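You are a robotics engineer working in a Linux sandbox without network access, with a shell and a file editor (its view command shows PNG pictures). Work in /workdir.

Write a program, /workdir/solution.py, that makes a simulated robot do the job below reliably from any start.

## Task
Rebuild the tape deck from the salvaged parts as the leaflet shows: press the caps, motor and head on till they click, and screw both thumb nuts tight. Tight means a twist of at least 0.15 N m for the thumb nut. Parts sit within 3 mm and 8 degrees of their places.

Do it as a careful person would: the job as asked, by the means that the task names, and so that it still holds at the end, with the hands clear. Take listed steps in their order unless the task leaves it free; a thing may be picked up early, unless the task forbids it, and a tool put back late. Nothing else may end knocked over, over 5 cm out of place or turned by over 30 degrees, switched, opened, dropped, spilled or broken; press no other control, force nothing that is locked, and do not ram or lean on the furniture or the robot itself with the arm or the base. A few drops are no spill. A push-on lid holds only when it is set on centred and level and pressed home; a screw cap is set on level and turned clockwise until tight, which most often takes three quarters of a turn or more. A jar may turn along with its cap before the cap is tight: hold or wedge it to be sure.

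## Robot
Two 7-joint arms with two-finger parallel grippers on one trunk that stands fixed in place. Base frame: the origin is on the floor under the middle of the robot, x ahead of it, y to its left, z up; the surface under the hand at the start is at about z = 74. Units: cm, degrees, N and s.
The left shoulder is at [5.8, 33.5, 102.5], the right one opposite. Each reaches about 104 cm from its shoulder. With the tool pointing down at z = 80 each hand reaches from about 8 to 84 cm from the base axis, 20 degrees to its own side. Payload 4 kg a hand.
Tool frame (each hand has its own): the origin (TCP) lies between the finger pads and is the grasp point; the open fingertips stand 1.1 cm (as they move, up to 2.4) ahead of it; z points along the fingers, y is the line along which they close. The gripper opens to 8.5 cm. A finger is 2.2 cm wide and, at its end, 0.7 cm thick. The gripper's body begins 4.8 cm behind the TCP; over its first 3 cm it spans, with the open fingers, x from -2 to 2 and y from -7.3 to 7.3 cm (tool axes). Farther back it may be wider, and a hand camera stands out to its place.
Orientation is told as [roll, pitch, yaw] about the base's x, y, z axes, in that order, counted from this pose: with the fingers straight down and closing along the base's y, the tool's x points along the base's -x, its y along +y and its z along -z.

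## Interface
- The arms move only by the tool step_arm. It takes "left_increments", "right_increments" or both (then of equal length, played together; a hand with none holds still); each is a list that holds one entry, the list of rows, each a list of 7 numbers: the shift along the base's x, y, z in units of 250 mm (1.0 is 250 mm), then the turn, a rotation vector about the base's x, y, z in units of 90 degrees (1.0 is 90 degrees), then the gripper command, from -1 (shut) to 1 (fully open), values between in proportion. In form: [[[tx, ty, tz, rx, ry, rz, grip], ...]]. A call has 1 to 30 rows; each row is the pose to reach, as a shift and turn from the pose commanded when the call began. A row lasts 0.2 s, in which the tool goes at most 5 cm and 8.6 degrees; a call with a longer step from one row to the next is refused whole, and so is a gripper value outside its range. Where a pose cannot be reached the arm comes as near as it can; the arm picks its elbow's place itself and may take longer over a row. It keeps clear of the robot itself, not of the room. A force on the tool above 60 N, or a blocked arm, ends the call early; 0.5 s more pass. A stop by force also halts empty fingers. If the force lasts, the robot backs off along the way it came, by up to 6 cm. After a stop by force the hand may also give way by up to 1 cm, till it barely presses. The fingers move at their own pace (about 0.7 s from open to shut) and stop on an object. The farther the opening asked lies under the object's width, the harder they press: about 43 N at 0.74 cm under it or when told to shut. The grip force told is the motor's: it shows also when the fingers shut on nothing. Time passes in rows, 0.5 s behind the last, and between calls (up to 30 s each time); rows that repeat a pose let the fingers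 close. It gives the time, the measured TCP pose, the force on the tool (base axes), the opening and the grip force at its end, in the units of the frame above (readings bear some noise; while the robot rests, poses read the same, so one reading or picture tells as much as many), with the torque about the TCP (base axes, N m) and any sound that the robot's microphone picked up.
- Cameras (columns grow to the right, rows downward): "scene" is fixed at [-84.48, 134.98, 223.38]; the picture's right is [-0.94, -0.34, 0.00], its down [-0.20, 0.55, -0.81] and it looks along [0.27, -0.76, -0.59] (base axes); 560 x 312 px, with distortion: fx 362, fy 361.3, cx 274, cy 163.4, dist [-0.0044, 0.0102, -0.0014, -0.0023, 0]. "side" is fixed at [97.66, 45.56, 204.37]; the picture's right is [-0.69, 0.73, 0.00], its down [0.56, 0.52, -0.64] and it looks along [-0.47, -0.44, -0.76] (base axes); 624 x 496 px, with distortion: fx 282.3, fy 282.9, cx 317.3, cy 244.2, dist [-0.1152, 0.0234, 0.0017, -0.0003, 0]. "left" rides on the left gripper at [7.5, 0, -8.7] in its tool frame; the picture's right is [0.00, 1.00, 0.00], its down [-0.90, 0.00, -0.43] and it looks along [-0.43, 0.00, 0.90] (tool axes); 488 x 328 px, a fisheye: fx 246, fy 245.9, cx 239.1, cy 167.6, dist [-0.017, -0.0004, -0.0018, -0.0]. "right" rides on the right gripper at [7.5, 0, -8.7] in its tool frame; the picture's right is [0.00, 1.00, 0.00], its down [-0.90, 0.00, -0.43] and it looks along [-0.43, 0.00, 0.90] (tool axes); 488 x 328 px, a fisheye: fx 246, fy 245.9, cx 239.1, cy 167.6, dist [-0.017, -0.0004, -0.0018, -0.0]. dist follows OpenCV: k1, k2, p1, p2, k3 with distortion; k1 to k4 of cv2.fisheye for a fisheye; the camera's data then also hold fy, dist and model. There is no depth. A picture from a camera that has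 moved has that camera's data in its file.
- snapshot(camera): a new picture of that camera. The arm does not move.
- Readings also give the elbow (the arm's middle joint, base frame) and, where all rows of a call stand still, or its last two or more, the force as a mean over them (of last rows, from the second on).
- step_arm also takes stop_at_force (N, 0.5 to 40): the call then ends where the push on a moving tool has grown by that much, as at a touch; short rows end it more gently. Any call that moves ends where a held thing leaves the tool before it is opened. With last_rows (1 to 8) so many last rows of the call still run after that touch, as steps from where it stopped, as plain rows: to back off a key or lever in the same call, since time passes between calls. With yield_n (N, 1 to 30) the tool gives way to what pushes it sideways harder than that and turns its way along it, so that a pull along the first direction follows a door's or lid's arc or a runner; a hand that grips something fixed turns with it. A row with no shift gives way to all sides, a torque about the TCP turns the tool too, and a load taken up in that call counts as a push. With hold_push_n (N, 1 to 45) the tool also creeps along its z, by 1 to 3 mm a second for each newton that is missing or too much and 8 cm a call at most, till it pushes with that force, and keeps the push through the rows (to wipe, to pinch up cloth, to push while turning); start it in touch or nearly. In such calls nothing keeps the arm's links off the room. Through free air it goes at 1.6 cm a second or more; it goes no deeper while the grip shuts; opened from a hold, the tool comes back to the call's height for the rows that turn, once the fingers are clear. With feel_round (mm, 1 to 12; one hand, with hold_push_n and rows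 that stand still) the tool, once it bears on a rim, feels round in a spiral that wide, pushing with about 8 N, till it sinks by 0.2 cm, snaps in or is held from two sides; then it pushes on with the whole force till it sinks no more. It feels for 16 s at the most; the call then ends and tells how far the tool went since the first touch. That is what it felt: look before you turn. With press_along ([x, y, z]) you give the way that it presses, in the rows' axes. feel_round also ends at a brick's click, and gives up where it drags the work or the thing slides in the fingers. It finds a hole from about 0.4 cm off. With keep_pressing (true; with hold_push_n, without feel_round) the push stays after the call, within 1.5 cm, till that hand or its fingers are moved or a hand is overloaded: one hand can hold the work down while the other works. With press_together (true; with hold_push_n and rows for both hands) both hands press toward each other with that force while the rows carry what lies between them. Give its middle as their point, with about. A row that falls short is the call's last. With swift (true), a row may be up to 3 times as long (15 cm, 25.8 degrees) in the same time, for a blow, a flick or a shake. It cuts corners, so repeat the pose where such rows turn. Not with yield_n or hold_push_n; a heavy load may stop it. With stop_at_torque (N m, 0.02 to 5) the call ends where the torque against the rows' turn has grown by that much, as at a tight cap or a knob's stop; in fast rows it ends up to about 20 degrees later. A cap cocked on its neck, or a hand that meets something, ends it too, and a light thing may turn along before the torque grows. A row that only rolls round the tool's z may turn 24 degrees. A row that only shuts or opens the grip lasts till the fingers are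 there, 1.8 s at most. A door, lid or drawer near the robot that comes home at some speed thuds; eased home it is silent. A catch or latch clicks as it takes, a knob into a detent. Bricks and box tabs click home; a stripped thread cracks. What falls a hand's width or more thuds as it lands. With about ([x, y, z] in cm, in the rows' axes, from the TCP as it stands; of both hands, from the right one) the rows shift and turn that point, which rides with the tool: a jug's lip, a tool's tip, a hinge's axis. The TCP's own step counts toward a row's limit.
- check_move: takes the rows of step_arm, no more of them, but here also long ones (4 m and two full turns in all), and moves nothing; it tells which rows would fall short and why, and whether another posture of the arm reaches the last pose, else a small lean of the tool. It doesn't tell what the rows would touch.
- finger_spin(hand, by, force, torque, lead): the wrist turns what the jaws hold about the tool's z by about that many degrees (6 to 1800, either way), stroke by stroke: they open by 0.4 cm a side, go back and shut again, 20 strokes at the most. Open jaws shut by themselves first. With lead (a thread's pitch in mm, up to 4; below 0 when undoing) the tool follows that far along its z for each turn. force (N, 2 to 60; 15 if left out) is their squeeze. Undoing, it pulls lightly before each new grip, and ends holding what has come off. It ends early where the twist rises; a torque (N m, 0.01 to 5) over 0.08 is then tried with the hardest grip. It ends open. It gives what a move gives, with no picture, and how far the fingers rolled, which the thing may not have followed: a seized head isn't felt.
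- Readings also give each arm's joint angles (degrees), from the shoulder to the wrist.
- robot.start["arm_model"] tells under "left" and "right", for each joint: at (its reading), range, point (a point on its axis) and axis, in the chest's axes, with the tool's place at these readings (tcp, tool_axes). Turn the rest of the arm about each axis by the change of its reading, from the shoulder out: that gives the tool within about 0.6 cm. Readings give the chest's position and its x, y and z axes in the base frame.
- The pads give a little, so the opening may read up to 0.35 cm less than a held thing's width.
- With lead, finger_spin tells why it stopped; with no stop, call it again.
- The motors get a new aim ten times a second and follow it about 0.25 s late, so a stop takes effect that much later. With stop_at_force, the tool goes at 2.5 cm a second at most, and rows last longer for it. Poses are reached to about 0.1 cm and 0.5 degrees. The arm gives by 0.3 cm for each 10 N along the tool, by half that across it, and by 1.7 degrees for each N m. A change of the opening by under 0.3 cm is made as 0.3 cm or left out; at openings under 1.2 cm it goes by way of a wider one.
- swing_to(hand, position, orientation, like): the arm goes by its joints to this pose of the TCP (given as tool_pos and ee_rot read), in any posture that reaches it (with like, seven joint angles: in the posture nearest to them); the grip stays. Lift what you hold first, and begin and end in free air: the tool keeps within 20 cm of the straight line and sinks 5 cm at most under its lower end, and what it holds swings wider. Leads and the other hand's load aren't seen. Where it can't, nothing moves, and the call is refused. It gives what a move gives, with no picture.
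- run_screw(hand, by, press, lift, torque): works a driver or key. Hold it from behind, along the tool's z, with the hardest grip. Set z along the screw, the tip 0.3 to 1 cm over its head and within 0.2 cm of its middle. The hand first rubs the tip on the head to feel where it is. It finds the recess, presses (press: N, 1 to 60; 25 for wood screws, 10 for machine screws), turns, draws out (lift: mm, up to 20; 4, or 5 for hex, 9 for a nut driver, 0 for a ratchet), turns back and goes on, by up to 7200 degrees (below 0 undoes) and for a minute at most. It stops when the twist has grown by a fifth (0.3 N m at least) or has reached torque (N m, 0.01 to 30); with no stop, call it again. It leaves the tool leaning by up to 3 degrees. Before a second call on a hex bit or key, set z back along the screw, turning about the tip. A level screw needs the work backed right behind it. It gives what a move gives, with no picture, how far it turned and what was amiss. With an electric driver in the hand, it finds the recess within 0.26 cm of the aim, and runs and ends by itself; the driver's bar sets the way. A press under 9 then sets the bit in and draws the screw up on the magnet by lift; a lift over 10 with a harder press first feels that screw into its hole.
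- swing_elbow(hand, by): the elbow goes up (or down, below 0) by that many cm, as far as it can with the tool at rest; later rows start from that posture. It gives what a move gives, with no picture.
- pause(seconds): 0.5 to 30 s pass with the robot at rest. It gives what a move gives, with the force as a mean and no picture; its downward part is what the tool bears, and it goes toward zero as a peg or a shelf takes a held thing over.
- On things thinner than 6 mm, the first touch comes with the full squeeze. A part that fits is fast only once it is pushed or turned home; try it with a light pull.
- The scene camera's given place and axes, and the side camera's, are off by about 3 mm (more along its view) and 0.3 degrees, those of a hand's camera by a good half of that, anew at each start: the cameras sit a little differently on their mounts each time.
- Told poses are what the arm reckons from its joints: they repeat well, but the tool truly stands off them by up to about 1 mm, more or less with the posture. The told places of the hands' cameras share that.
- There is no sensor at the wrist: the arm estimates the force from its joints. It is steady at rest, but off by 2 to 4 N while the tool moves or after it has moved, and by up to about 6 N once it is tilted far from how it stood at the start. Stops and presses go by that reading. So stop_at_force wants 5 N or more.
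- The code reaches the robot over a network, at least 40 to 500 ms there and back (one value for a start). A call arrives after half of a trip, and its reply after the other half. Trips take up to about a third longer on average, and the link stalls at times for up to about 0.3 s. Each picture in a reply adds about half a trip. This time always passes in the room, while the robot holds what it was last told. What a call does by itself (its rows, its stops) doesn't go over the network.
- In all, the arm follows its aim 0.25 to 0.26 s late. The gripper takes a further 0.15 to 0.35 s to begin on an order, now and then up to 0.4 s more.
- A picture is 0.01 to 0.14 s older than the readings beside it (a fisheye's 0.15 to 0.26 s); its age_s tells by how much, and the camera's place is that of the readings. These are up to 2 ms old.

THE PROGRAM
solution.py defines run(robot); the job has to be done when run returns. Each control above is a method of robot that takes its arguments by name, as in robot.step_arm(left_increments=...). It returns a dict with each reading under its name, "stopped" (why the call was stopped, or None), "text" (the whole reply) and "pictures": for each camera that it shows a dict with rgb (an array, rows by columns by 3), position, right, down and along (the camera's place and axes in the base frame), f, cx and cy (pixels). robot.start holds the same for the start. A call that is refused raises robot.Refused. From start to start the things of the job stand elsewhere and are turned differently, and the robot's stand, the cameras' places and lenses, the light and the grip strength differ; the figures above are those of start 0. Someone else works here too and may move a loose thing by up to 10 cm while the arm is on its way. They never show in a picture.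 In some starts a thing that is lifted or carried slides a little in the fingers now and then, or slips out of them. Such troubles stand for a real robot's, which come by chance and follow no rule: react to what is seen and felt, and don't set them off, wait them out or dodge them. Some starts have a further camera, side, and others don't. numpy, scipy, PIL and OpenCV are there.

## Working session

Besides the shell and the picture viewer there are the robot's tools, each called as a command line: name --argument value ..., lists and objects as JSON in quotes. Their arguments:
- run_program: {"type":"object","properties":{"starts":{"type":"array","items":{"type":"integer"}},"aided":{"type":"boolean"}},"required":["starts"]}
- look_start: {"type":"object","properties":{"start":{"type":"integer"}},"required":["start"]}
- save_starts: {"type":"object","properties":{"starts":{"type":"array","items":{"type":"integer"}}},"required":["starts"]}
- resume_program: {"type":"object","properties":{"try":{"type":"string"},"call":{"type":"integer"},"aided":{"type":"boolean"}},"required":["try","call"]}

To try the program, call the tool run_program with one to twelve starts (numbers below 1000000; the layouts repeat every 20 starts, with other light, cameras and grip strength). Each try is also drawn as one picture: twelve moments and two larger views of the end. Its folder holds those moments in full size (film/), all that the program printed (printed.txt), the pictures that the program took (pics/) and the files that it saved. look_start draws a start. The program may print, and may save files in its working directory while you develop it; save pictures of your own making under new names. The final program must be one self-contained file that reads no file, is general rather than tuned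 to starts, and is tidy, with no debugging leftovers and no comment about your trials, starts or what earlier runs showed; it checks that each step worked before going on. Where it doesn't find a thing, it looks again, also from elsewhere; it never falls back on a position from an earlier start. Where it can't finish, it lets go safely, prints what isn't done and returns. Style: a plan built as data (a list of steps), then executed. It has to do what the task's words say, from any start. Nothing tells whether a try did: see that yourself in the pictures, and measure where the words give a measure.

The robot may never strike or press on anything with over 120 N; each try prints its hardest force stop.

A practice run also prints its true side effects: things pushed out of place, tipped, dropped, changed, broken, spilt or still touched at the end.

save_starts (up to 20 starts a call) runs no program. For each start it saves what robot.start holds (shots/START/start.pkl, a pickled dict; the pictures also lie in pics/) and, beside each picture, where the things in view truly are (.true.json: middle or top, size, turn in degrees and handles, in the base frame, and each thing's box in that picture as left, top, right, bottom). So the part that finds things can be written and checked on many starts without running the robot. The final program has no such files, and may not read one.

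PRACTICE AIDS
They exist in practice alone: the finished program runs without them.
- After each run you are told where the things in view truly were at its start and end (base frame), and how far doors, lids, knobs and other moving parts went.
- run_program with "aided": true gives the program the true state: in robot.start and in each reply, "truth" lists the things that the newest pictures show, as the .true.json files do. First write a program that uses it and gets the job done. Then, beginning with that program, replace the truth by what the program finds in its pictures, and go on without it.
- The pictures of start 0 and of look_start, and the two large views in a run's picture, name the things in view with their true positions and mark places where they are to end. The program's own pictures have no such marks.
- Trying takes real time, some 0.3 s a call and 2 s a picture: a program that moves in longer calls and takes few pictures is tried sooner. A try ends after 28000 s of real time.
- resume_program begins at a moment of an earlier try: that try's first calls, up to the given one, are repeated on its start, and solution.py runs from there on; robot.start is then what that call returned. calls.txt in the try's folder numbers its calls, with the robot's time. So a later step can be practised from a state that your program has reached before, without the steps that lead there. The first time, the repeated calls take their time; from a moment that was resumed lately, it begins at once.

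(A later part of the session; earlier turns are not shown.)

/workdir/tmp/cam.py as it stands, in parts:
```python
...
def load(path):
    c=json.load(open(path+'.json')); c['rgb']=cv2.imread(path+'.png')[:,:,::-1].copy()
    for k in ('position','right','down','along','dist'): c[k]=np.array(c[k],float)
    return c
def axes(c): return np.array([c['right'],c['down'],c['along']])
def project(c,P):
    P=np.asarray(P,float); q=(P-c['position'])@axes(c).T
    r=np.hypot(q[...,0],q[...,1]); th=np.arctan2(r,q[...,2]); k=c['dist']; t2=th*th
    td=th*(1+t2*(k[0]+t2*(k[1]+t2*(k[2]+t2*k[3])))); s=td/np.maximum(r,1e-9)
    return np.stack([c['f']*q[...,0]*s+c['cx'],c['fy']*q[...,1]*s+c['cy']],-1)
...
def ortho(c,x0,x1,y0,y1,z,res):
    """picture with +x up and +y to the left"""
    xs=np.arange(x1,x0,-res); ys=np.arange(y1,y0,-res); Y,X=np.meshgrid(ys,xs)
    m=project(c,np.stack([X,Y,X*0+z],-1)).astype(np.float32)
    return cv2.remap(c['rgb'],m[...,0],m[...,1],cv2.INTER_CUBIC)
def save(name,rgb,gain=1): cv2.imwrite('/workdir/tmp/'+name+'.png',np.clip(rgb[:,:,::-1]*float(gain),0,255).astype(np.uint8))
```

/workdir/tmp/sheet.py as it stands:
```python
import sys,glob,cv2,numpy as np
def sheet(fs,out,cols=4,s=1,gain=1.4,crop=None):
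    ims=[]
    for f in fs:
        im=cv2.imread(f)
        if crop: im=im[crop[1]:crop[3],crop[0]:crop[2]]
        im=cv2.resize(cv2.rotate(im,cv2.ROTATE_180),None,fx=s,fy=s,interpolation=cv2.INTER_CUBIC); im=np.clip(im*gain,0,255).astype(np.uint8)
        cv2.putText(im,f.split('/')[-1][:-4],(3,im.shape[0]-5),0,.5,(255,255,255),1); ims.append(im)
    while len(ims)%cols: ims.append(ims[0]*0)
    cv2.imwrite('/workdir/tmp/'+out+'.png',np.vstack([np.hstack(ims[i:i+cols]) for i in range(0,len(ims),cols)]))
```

View /workdir/tmp/v0.png

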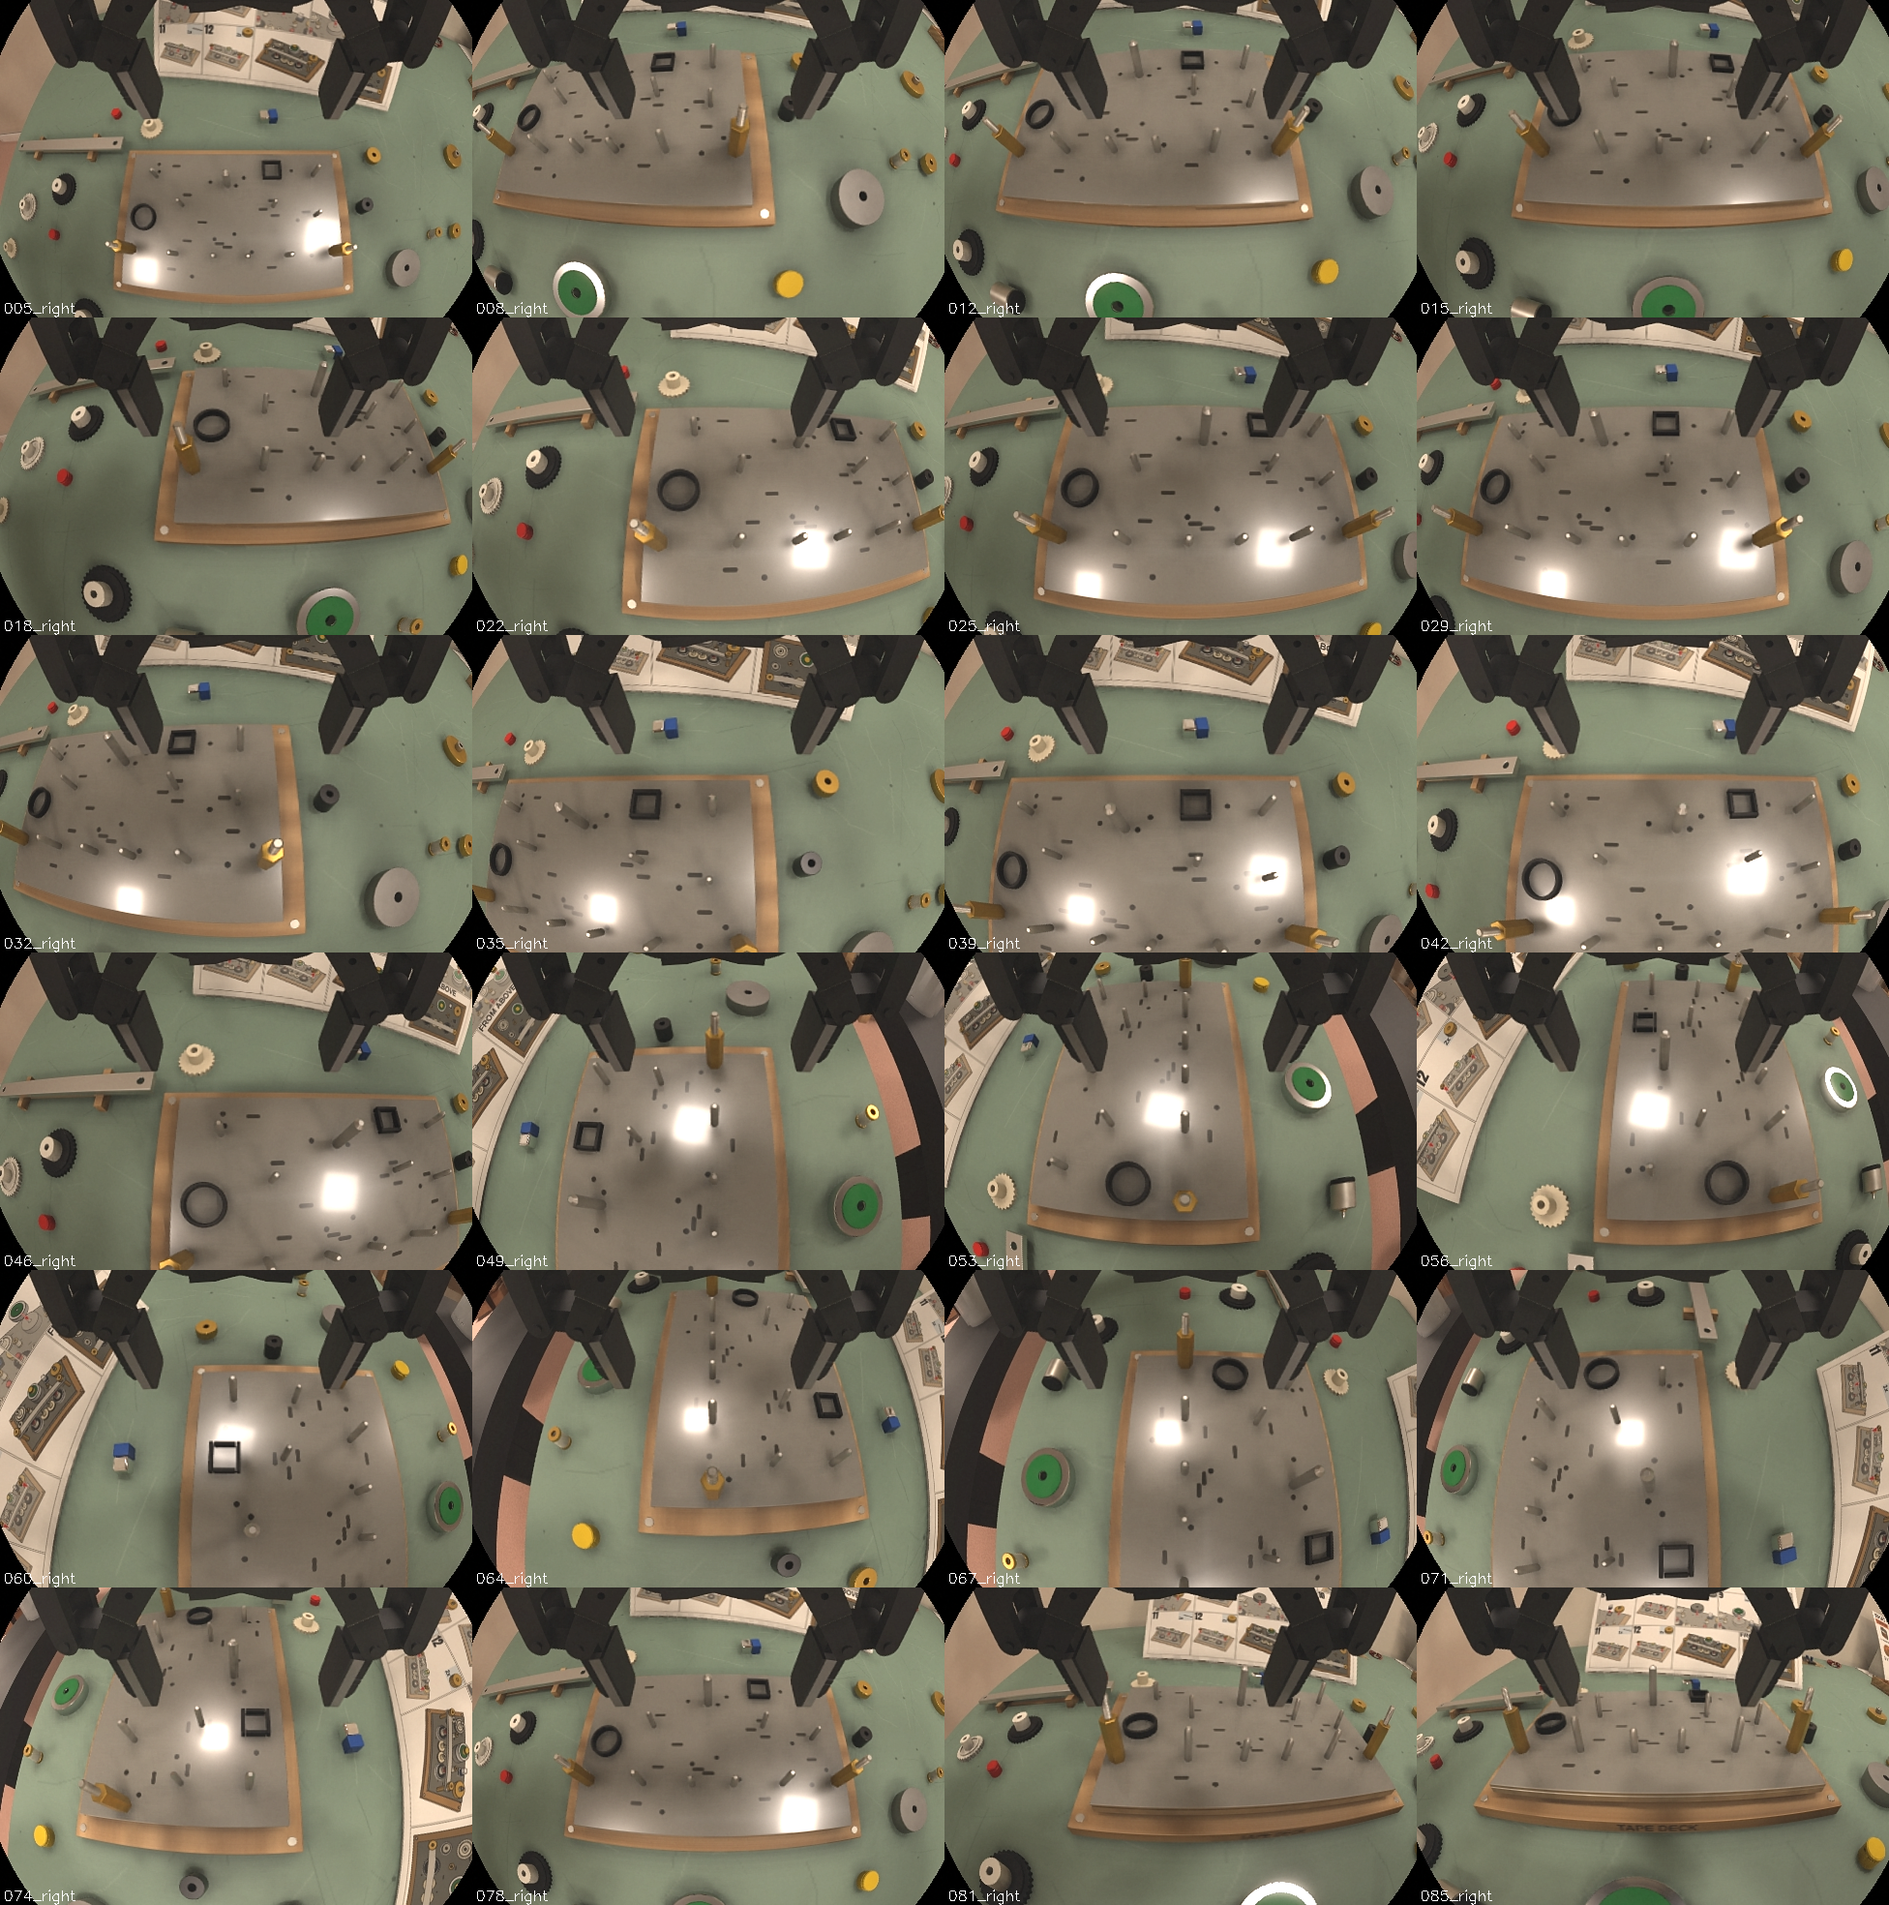

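```bash
cd /workdir/tmp; python3 -c "
from sheet import *
from cam import *
fs=[f for f in sorted(glob.glob('../runs/006_start16/pics/*.png')) if '/000_' not in f]
P=[(33.1,-7.2),(35.6,1.1),(33.9,12.6),(36.9,19.8),(37.3,-15.9),(43.9,-23.5),(47.9,-30.6),(53.5,-17.6),(61.1,-41.6),(62,-22),(67.5,-5),(43.1,39.4),(51.4,35.6),(47.9,27.1),(55.4,27.1),(62.5,38),(62.5,20)]
ims=[]
for i,p in enumerate(P):
    if i in (1,2,3): continue
    for k in (1,2):
        c=load(fs[26+3*i+k][:-4]); u=project(c,[p[0],p[1],75]); 
        M=np.array([[-1/2.6,0,u[0]+160/2.6],[0,-1/2.6,u[1]+160/2.6]])
        ims.append(cv2.warpAffine(c['rgb'],M,(320,320),flags=cv2.INTER_CUBIC|cv2.WARP_INVERSE_MAP))
for k in (14,15):
    c=load(fs[k][:-4]); u=project(c,[33.9,12.6,75]); M=np.array([[-1/2.6,0,u[0]+160/2.6],[0,-1/2.6,u[1]+160/2.6]])
    ims.append(cv2.warpAffine(c['rgb'],M,(320,320),flags=cv2.INTER_CUBIC|cv2.WARP_INVERSE_MAP))
save('v0',np.vstack([np.hstack(ims[i:i+6]) for i in range(0,30,6)]),1.4)
sheet([fs[23],fs[24]],'v1',1,3.5,1.4,(0,60,488,290))
"
```

```text
(no output)
```

View /workdir/tmp/v0.png

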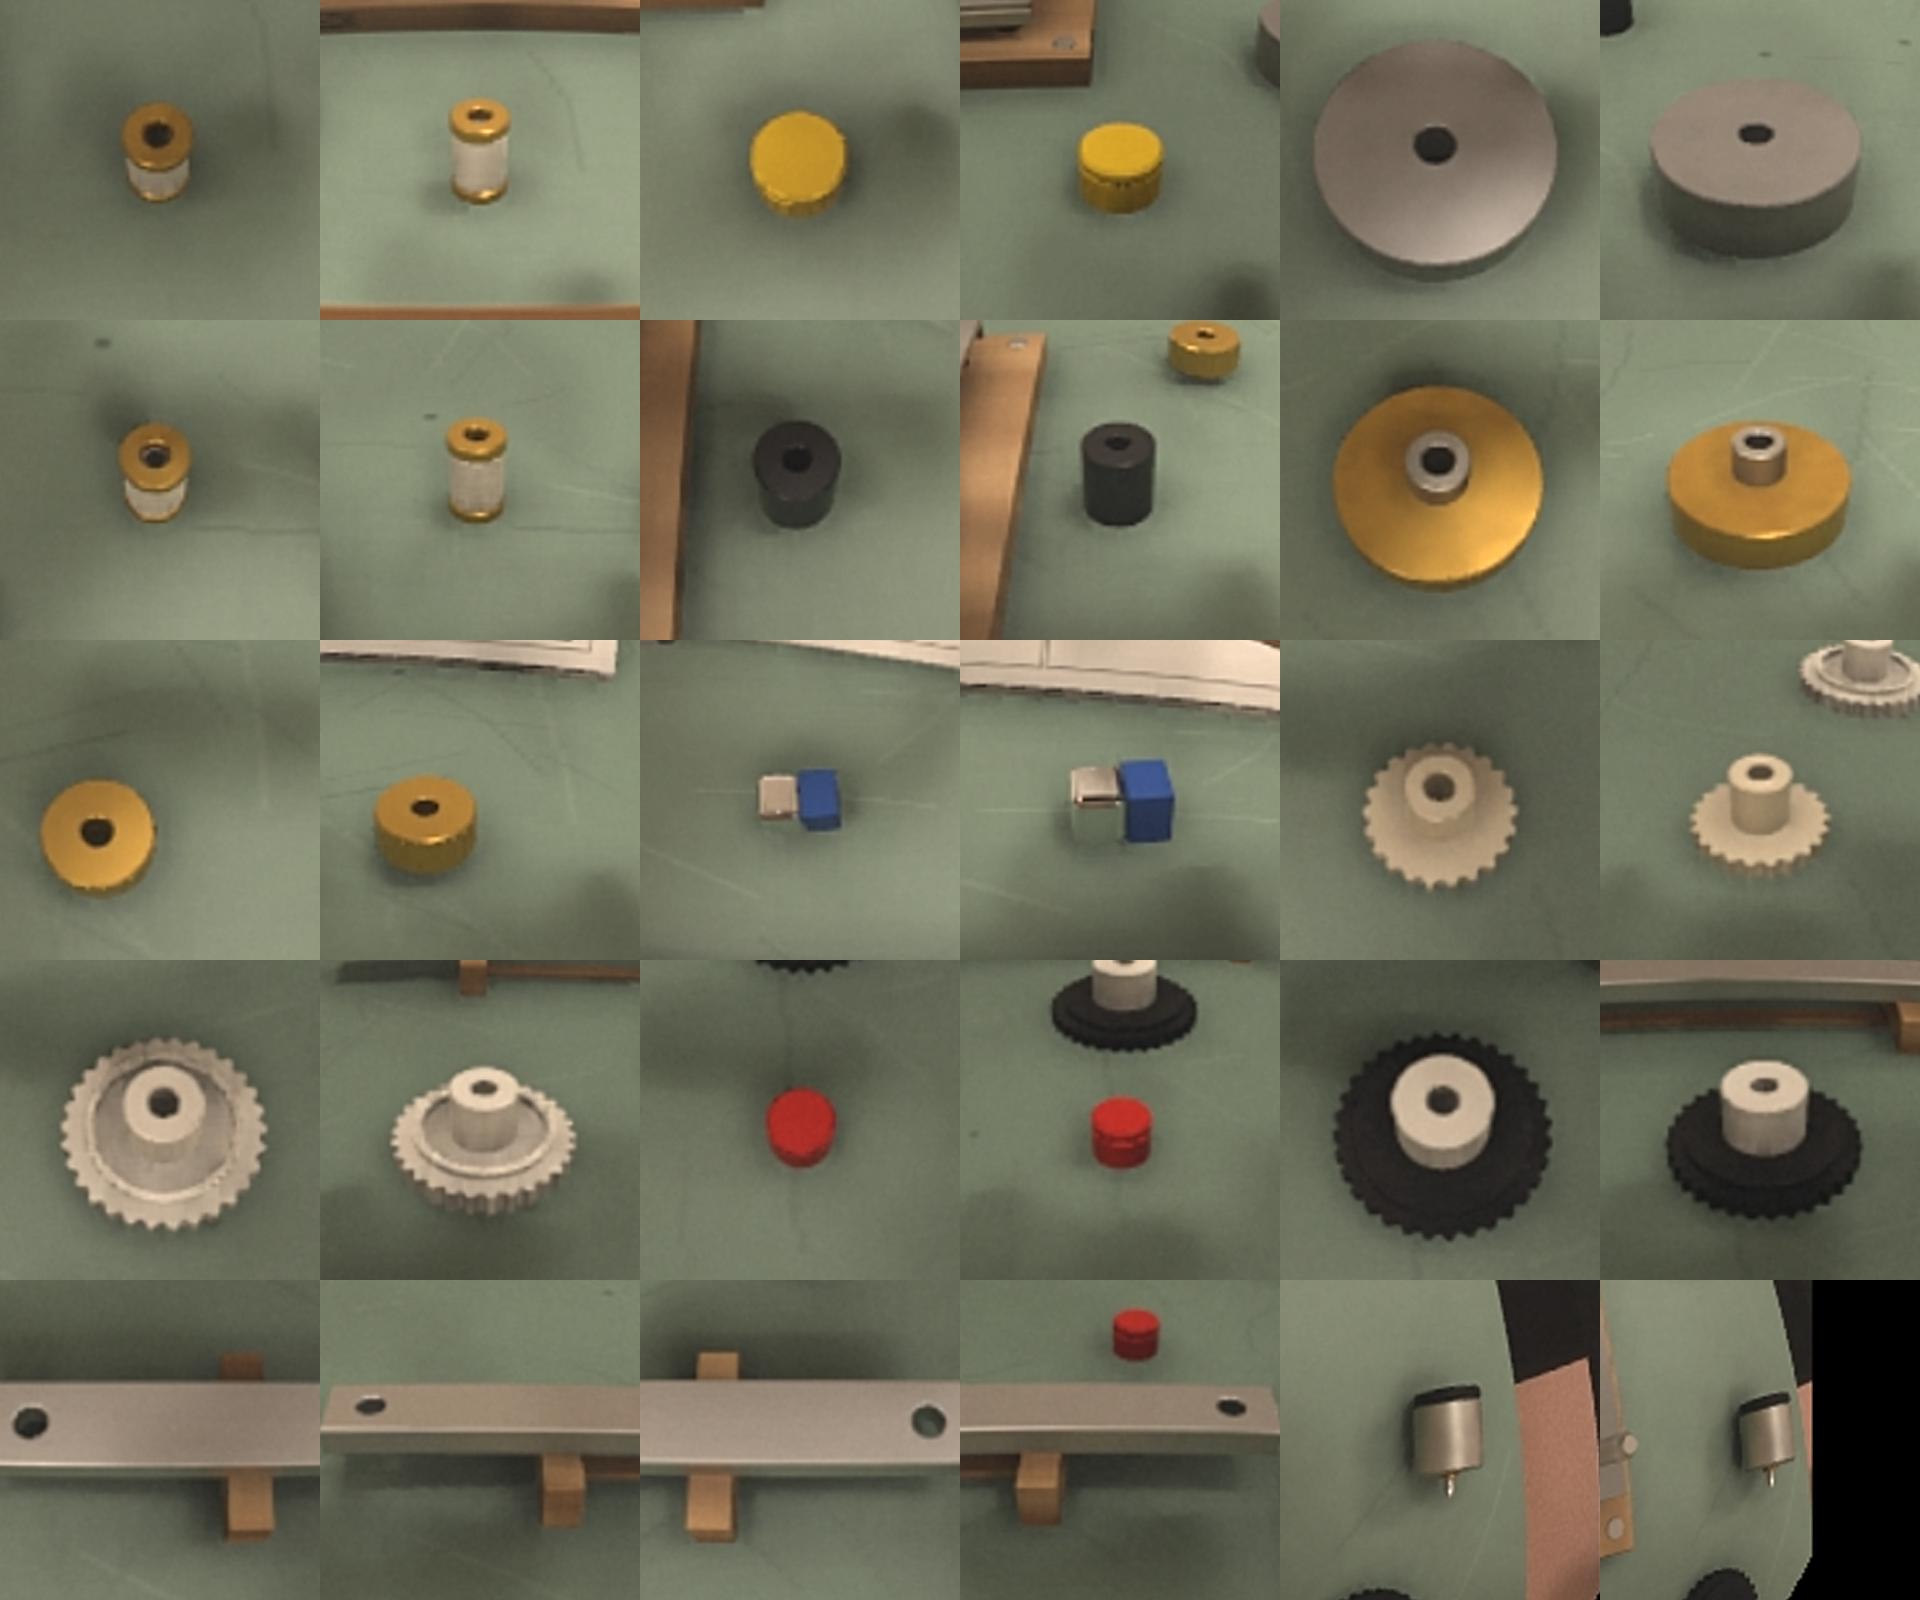

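View /workdir/tmp/v1.png

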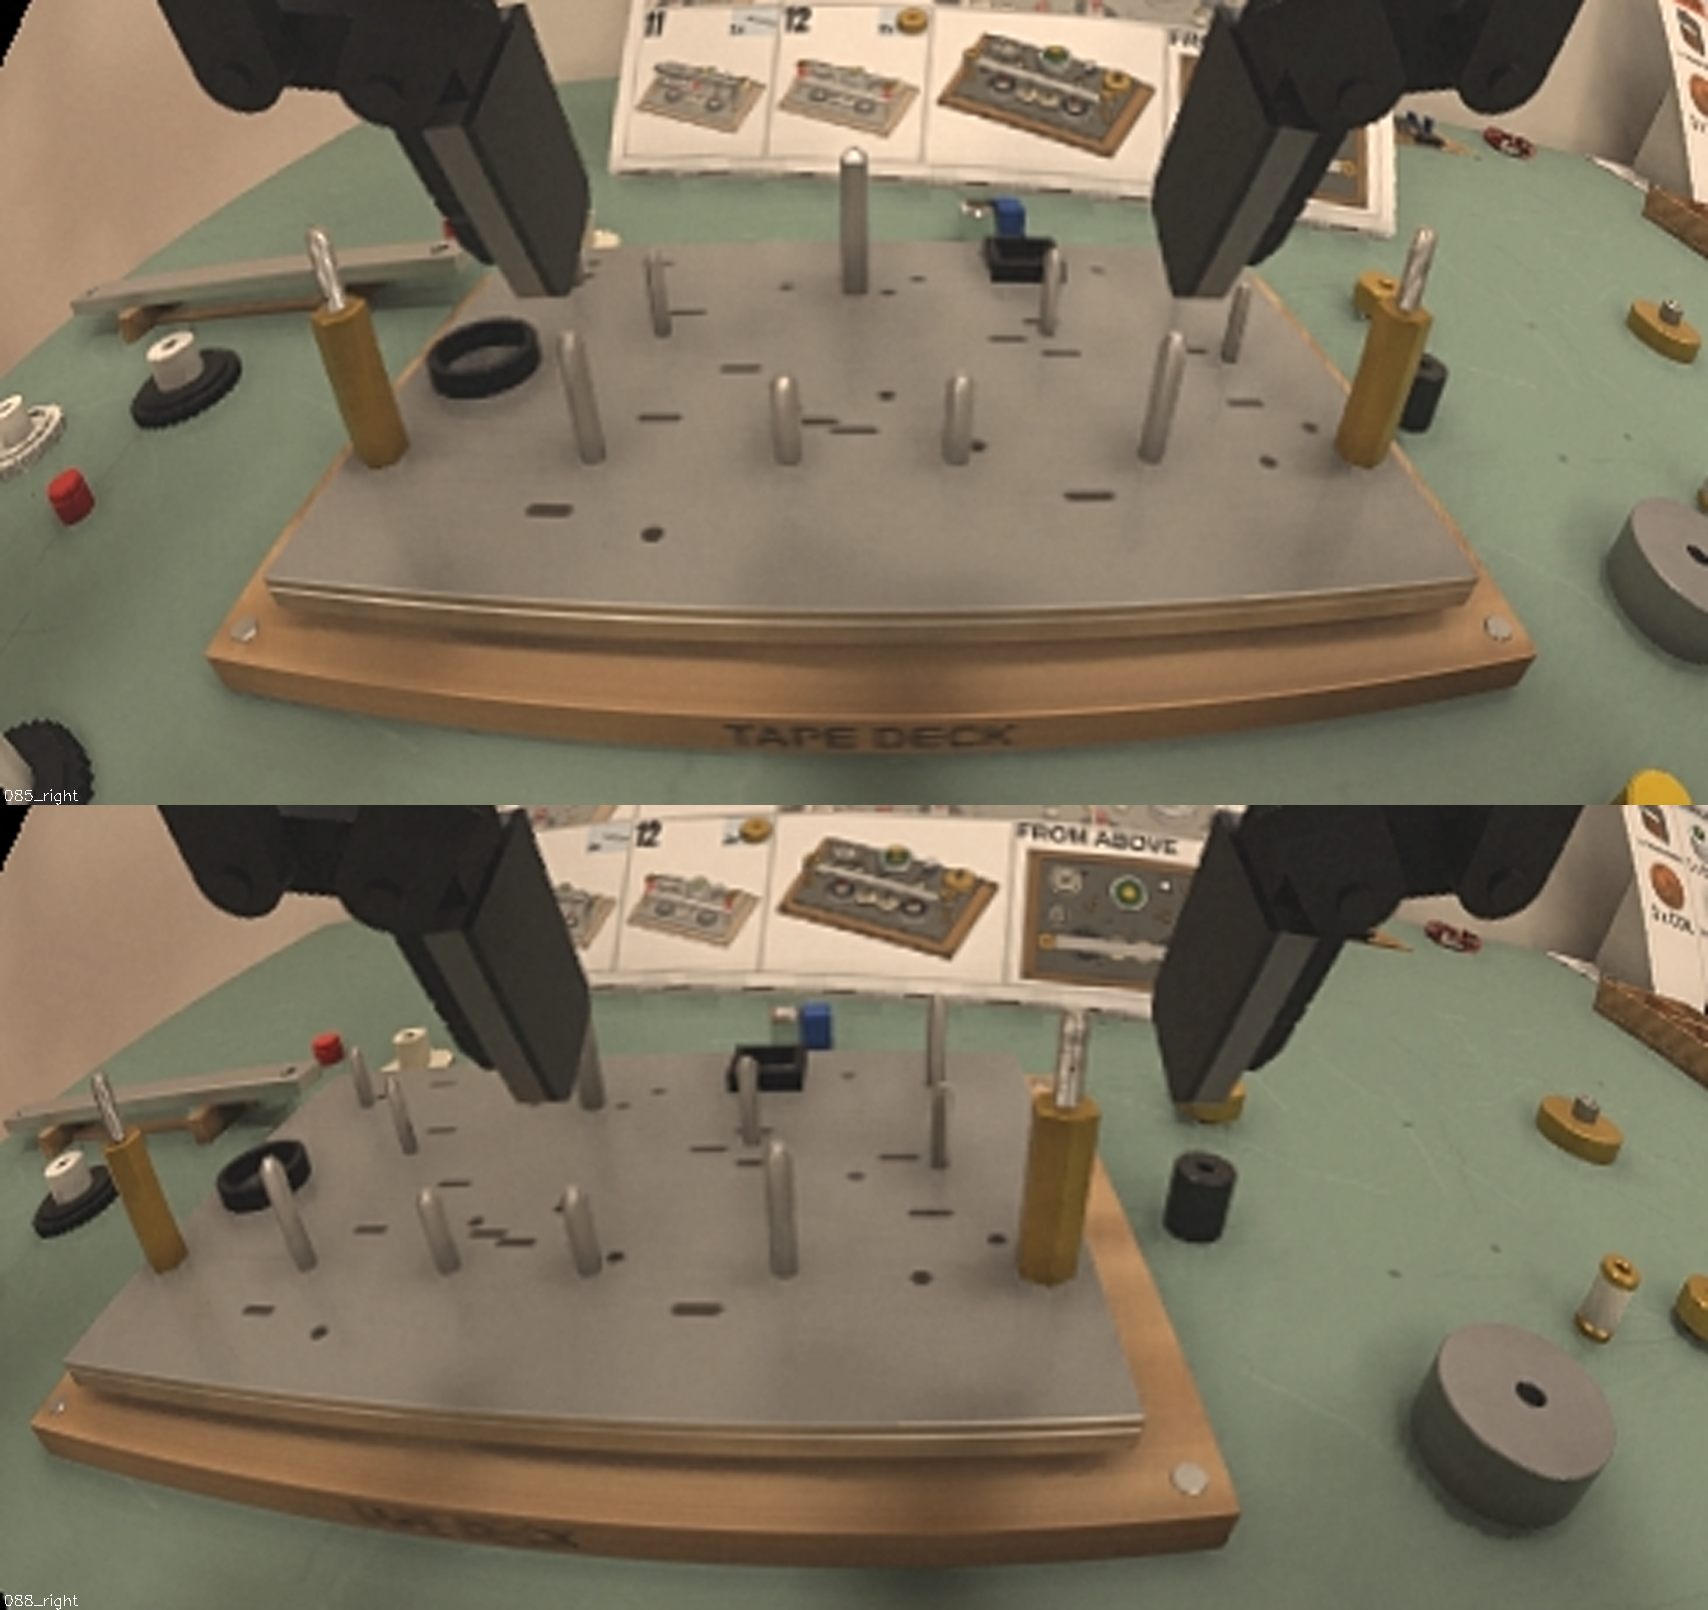

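```bash
cd /workdir/tmp; cat > o1.py <<'E'
from cam import *
import glob
fs=[f for f in sorted(glob.glob('../runs/006_start16/pics/*.png')) if '/000_' not in f][:26]
cs=[load(f[:-4]) for f in fs]
def hp(im):
    g=np.log(im.astype(np.float32).mean(2)+5); return g-cv2.medianBlur(cv2.GaussianBlur(g,(0,0),6),5)
for z in np.arange(75.6,77.6,.2):
    m=np.median([hp(ortho(c,45,61,-13,11,z,.05)) for c in cs],0); print(round(z,1),(np.minimum(m,0)**2).mean())
E
python3 o1.py
```

```text
75.6 1.1366252e-05
75.8 2.0849315e-05
76.0 3.8539227e-05
76.2 9.6865784e-05
76.4 0.00045055262
76.6 0.0017349127
76.8 0.0025537997
77.0 0.0016107683
77.2 0.0010027126
77.4 0.0007368229
```

```bash
cd /workdir/tmp; cat > o2.py <<'E'
from cam import *
import glob
fs=[f for f in sorted(glob.glob('../runs/006_start16/pics/*.png')) if '/000_' not in f][:26]
cs=[load(f[:-4]) for f in fs]
m=np.median([ortho(c,42,64,-17,15,76.8,.02) for c in cs],0)
m=np.clip((m-40)*2.6,0,255).astype(np.uint8).copy()
for x in range(43,64):
    cv2.putText(m,str(x),(2,int((64-x)/.02)+4),0,.5,(255,0,0),1); cv2.line(m,(25,int((64-x)/.02)),(35,int((64-x)/.02)),(255,0,0))
for y in range(-16,15):
    cv2.putText(m,str(y),(int((15-y)/.02)-8,12),0,.5,(255,0,0),1); cv2.line(m,(int((15-y)/.02),15),(int((15-y)/.02),25),(255,0,0))
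save('v',m)
E
python3 o2.py
```

```text
(no output)
```

View /workdir/tmp/v.png

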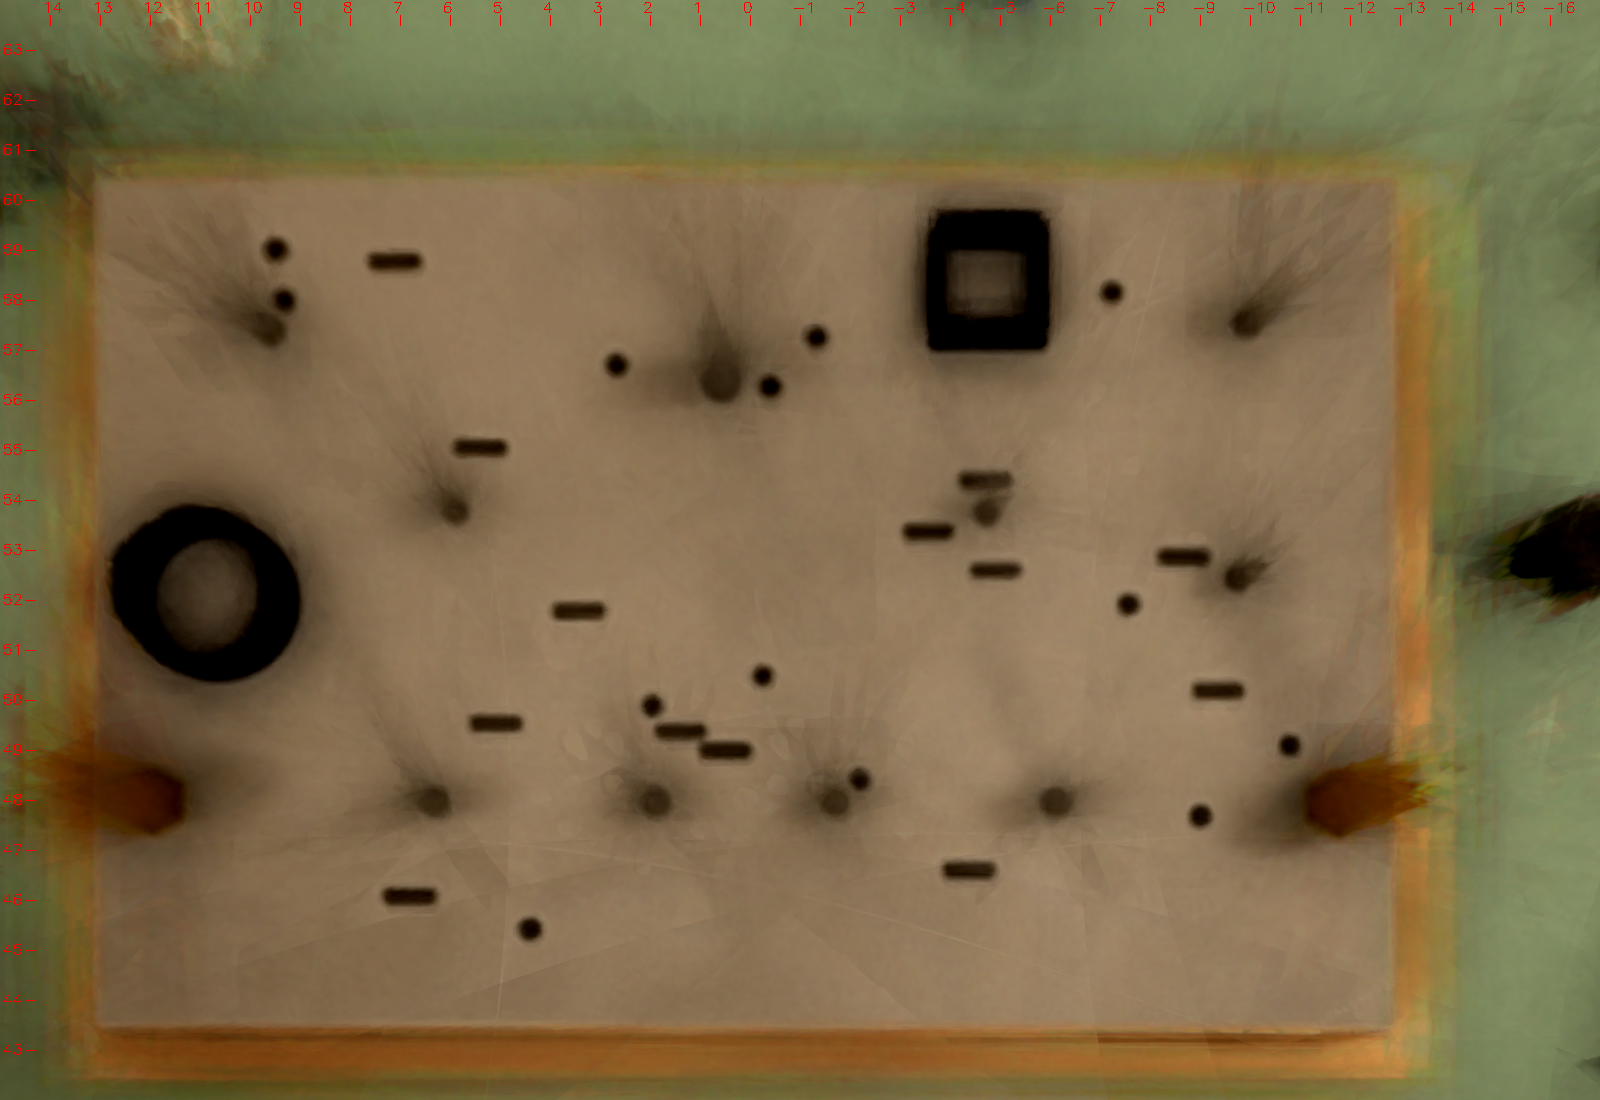

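```bash
cd /workdir/tmp; cat > ba.py <<'E'
from cam import *
import glob,pickle
from scipy.optimize import least_squares
from scipy.spatial.transform import Rotation as Rot
fs=[f for f in sorted(glob.glob('../runs/006_start16/pics/*.png')) if '/000_' not in f][:26]
cs=[load(f[:-4]) for f in fs]
dots=[(275,250),(284,300),(617,365),(770,386),(817,337),(1112,292),(1128,604),(763,676),(652,706),(860,779),(1290,745),(1200,816),(530,929)]
slots=[(395,261),(480,447),(579,611),(496,723),(680,731),(725,750),(985,480),(928,531),(995,570),(1184,556),(1218,690),(969,870),(410,896)]
M=np.array([[64-v*.02,15-u*.02,76.8] for u,v in dots+slots]); kind=[0]*len(dots)+[1]*len(slots)
res=.04
def tmpl(k):
    x=np.arange(-12,13)*res; y=np.arange(-12-8*k,13+8*k)*res; Y,X=np.meshgrid(y,x)
    d=np.hypot(X,np.maximum(np.abs(Y)-.375*k,0))-(.175 if k else .225)
    return cv2.GaussianBlur(np.clip(.5+d/res,0,1).astype(np.float32),(0,0),1.8)
def meas(c,P,k):
    t=tmpl(k); hx=t.shape[0]//2+6; hy=t.shape[1]//2+6
    Y,X=np.meshgrid(np.arange(-hy,hy+1)*res,np.arange(-hx,hx+1)*res)
    m=project(c,P+np.stack([X,Y,0*X],-1)).astype(np.float32)
    if m.min()<2 or m[...,0].max()>485 or m[...,1].max()>325: return None
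    g=cv2.remap(c['rgb'].astype(np.float32).mean(2),m[...,0],m[...,1],cv2.INTER_CUBIC)
    s=cv2.matchTemplate(g,t,cv2.TM_CCOEFF_NORMED); i,j=np.unravel_index(s.argmax(),s.shape)
    if s[i,j]<.85 or min(i,j)==0 or max(i,j)==12: return None
    f=lambda a,b,c:(a-c)/(2*(a-2*b+c))
    return project(c,P+np.array([i-6+f(*s[i-1:i+2,j]),j-6+f(*s[i,j-1:j+2]),0])*res)
obs=[(i,j,u) for i,c in enumerate(cs) for j,P in enumerate(M) for u in [meas(c,P,kind[j])] if u is not None]
print(len(obs))
def adj(c,he,dv):
    A=axes(c); d=dict(c); A2=Rot.from_rotvec(he[3:]).as_matrix()@A
    A2=A2@Rot.from_rotvec(dv[3:]).as_matrix()
    d['right'],d['down'],d['along']=A2; d['position']=c['position']+he[:3]@A+dv[:3]; return d
n=len(M)
def unpack(x): return x[:6],np.c_[x[7:7+2*n].reshape(-1,2),np.full(n,x[6])],x[7+2*n:].reshape(-1,6)
I=np.array([o[0] for o in obs]);J=np.array([o[1] for o in obs]);U=np.array([o[2] for o in obs])
def f(x,w=1):
    he,P,dv=unpack(x); r=[]
    for i,c in enumerate(cs):
        m=I==i; r.append((project(adj(c,he,dv[i]),P[J[m]])-U[m]).ravel()/.15)
    return np.concatenate(r+[(dv[:,:3]/.04).ravel(),(dv[:,3:]/.001).ravel(),he[:3]/.2,he[3:]/.004])
x=np.r_[np.zeros(6),76.8,M[:,:2].ravel(),np.zeros(6*len(cs))]
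s=least_squares(f,x,loss='soft_l1'); he,P,dv=unpack(s.x)
np.set_printoptions(precision=3,suppress=True)
print('rms px',np.median(np.abs(s.fun[:2*len(obs)]))*.15*1.48,'he',he[:3],np.degrees(he[3:]),'z',P[0,2])
print(np.c_[dv[:,:3],np.degrees(dv[:,3:])])
pickle.dump(([adj(c,he,dv[i]) for i,c in enumerate(cs)],P,kind),open('ba.pkl','wb'))
print(P[:,:2])
E
python3 ba.py
```

```text
372
rms px 0.06589955475824497 he [ 0.04  -0.073  0.125] [ 0.112 -0.024  0.079] z 76.65221273862768
[[-0.     0.007  0.046 -0.006 -0.003  0.011]
 [ 0.017  0.014 -0.018  0.009 -0.005  0.012]
 [-0.007  0.002 -0.017  0.012 -0.007 -0.011]
 [ 0.015  0.003  0.007 -0.005  0.002  0.013]
 [-0.002  0.015  0.016 -0.002  0.007 -0.008]
 [ 0.018 -0.005 -0.015  0.     0.012 -0.009]
 [-0.007 -0.004 -0.028 -0.037 -0.001  0.018]
 [-0.008  0.005 -0.005 -0.001 -0.003 -0.02 ]
 [-0.005  0.013 -0.003  0.038 -0.002  0.017]
 [ 0.01  -0.002 -0.008  0.026  0.008  0.037]
 [-0.011 -0.01   0.002  0.013 -0.007  0.024]
 [-0.034 -0.007  0.004 -0.004 -0.03   0.028]
 [ 0.012 -0.005  0.005 -0.009  0.008  0.013]
 [-0.007 -0.007 -0.003  0.006 -0.025 -0.026]
 [-0.001 -0.011 -0.017  0.019 -0.009 -0.019]
 [-0.006 -0.001 -0.004  0.003 -0.002 -0.041]
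 [-0.009 -0.001  0.021 -0.018 -0.009 -0.008]
 [ 0.009 -0.006  0.003  0.001 -0.008 -0.009]
 [ 0.004 -0.001  0.013  0.008  0.004 -0.012]
 [-0.002 -0.005  0.026 -0.002 -0.014  0.005]
 [ 0.003 -0.008 -0.011 -0.033  0.001 -0.003]
 [-0.005  0.007  0.012 -0.036  0.018  0.006]
 [ 0.004  0.016 -0.008 -0.027 -0.032 -0.01 ]
 [ 0.015  0.009  0.003  0.01   0.007 -0.013]
 [-0.004 -0.023 -0.01  -0.008  0.001 -0.016]
 [-0.003  0.005  0.002  0.012 -0.006  0.002]]
[[ 59.013   9.543]
 [ 58.008   9.391]
 [ 56.726   2.711]
 [ 56.303  -0.343]
 [ 57.289  -1.271]
 [ 58.194  -7.181]
 [ 51.959  -7.527]
 [ 50.511  -0.211]
 [ 49.93    2.008]
 [ 48.422  -2.166]
 [ 49.135 -10.763]
 [ 47.72   -8.978]
 [ 45.444   4.44 ]
 [ 58.794   7.182]
 [ 55.07    5.449]
 [ 51.812   3.469]
 [ 49.563   5.133]
 [ 48.529   1.135]
 [ 48.852   0.406]
 [ 54.444  -4.65 ]
 [ 53.414  -3.536]
 [ 52.635  -4.869]
 [ 52.921  -8.629]
 [ 50.234  -9.332]
 [ 46.633  -4.353]
 [ 46.097   6.847]]
```

```bash
cd /workdir/tmp; cat > pins.py <<'E'
from cam import *
import pickle
cs,P,kind=pickle.load(open('ba.pkl','rb')); z0=P[0,2]
def side(c,xy,zs,ws):
    d=np.array(xy)-c['position'][:2]; d/=np.linalg.norm(d); t=np.array([d[1],-d[0]])
    W,Z=np.meshgrid(ws,zs); m=project(c,np.stack([xy[0]+t[0]*W,xy[1]+t[1]*W,Z],-1)).astype(np.float32)
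    return cv2.remap(c['rgb'],m[...,0],m[...,1],cv2.INTER_CUBIC)
if __name__=='__main__':
  C=np.array([52.02,.17])
  G=dict(post_l=(-4,11.9),reel_l=(-4,6.2),idl_l=(-4,1.8),idl_r=(-4,-1.8),reel_r=(-4,-6.2),post_r=(-4,-11.9),cam=(5.4,9.5),g_l=(1.8,5.8),drum=(4.4,.5),g_r=(1.8,-4.8),fly=(5.5,-10),pinch=(.4,-9.8))
  rows=[]
  for i in (22,23,24):
    r=[]
    for n,g in G.items():
        im=side(cs[i],C+g,z0+np.arange(6.5,-.5,-.0125),np.arange(-1,1,.0125)); im=np.clip((im-30.)*2.2,0,255).astype(np.uint8)
        for k in range(13): im[int((6.5-k*.5)/.0125),:(10 if k%2 else 25)]=(255,0,0)
        im[::8,80]=(255,0,0); im[::8,56]=(0,0,255); im[::8,104]=(0,0,255)
        cv2.putText(im,n,(30,15),0,.5,(255,0,0),1); r.append(im)
    rows.append(np.hstack(r))
  save('v0',np.vstack(rows))
  m=np.median([ortho(c,C[0]-9,C[0]+9,C[1]-13.5,C[1]+13.5,z0,.015) for c in cs],0); m=np.clip((m-15)*2.2,0,255).astype(np.uint8).copy()
  px=lambda x,y:(int(round((13.5-y)/.015)),int(round((9-x)/.015)))
  for n,g in G.items(): cv2.circle(m,px(*g),int(.4/.015),(255,0,0),1); cv2.circle(m,px(*g),1,(255,0,0),1)
  cv2.rectangle(m,px(8.5,13),px(-8.5,-13),(255,0,0),1)
  cv2.circle(m,px(0,10.6),int(1.65/.015),(255,0,0),1);cv2.rectangle(m,px(6.2+1.2,-4.8+1.2),px(6.2-1.2,-4.8-1.2),(255,0,0),1)
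  save('v1',m)
E
python3 pins.py
```

```text
(no output)
```

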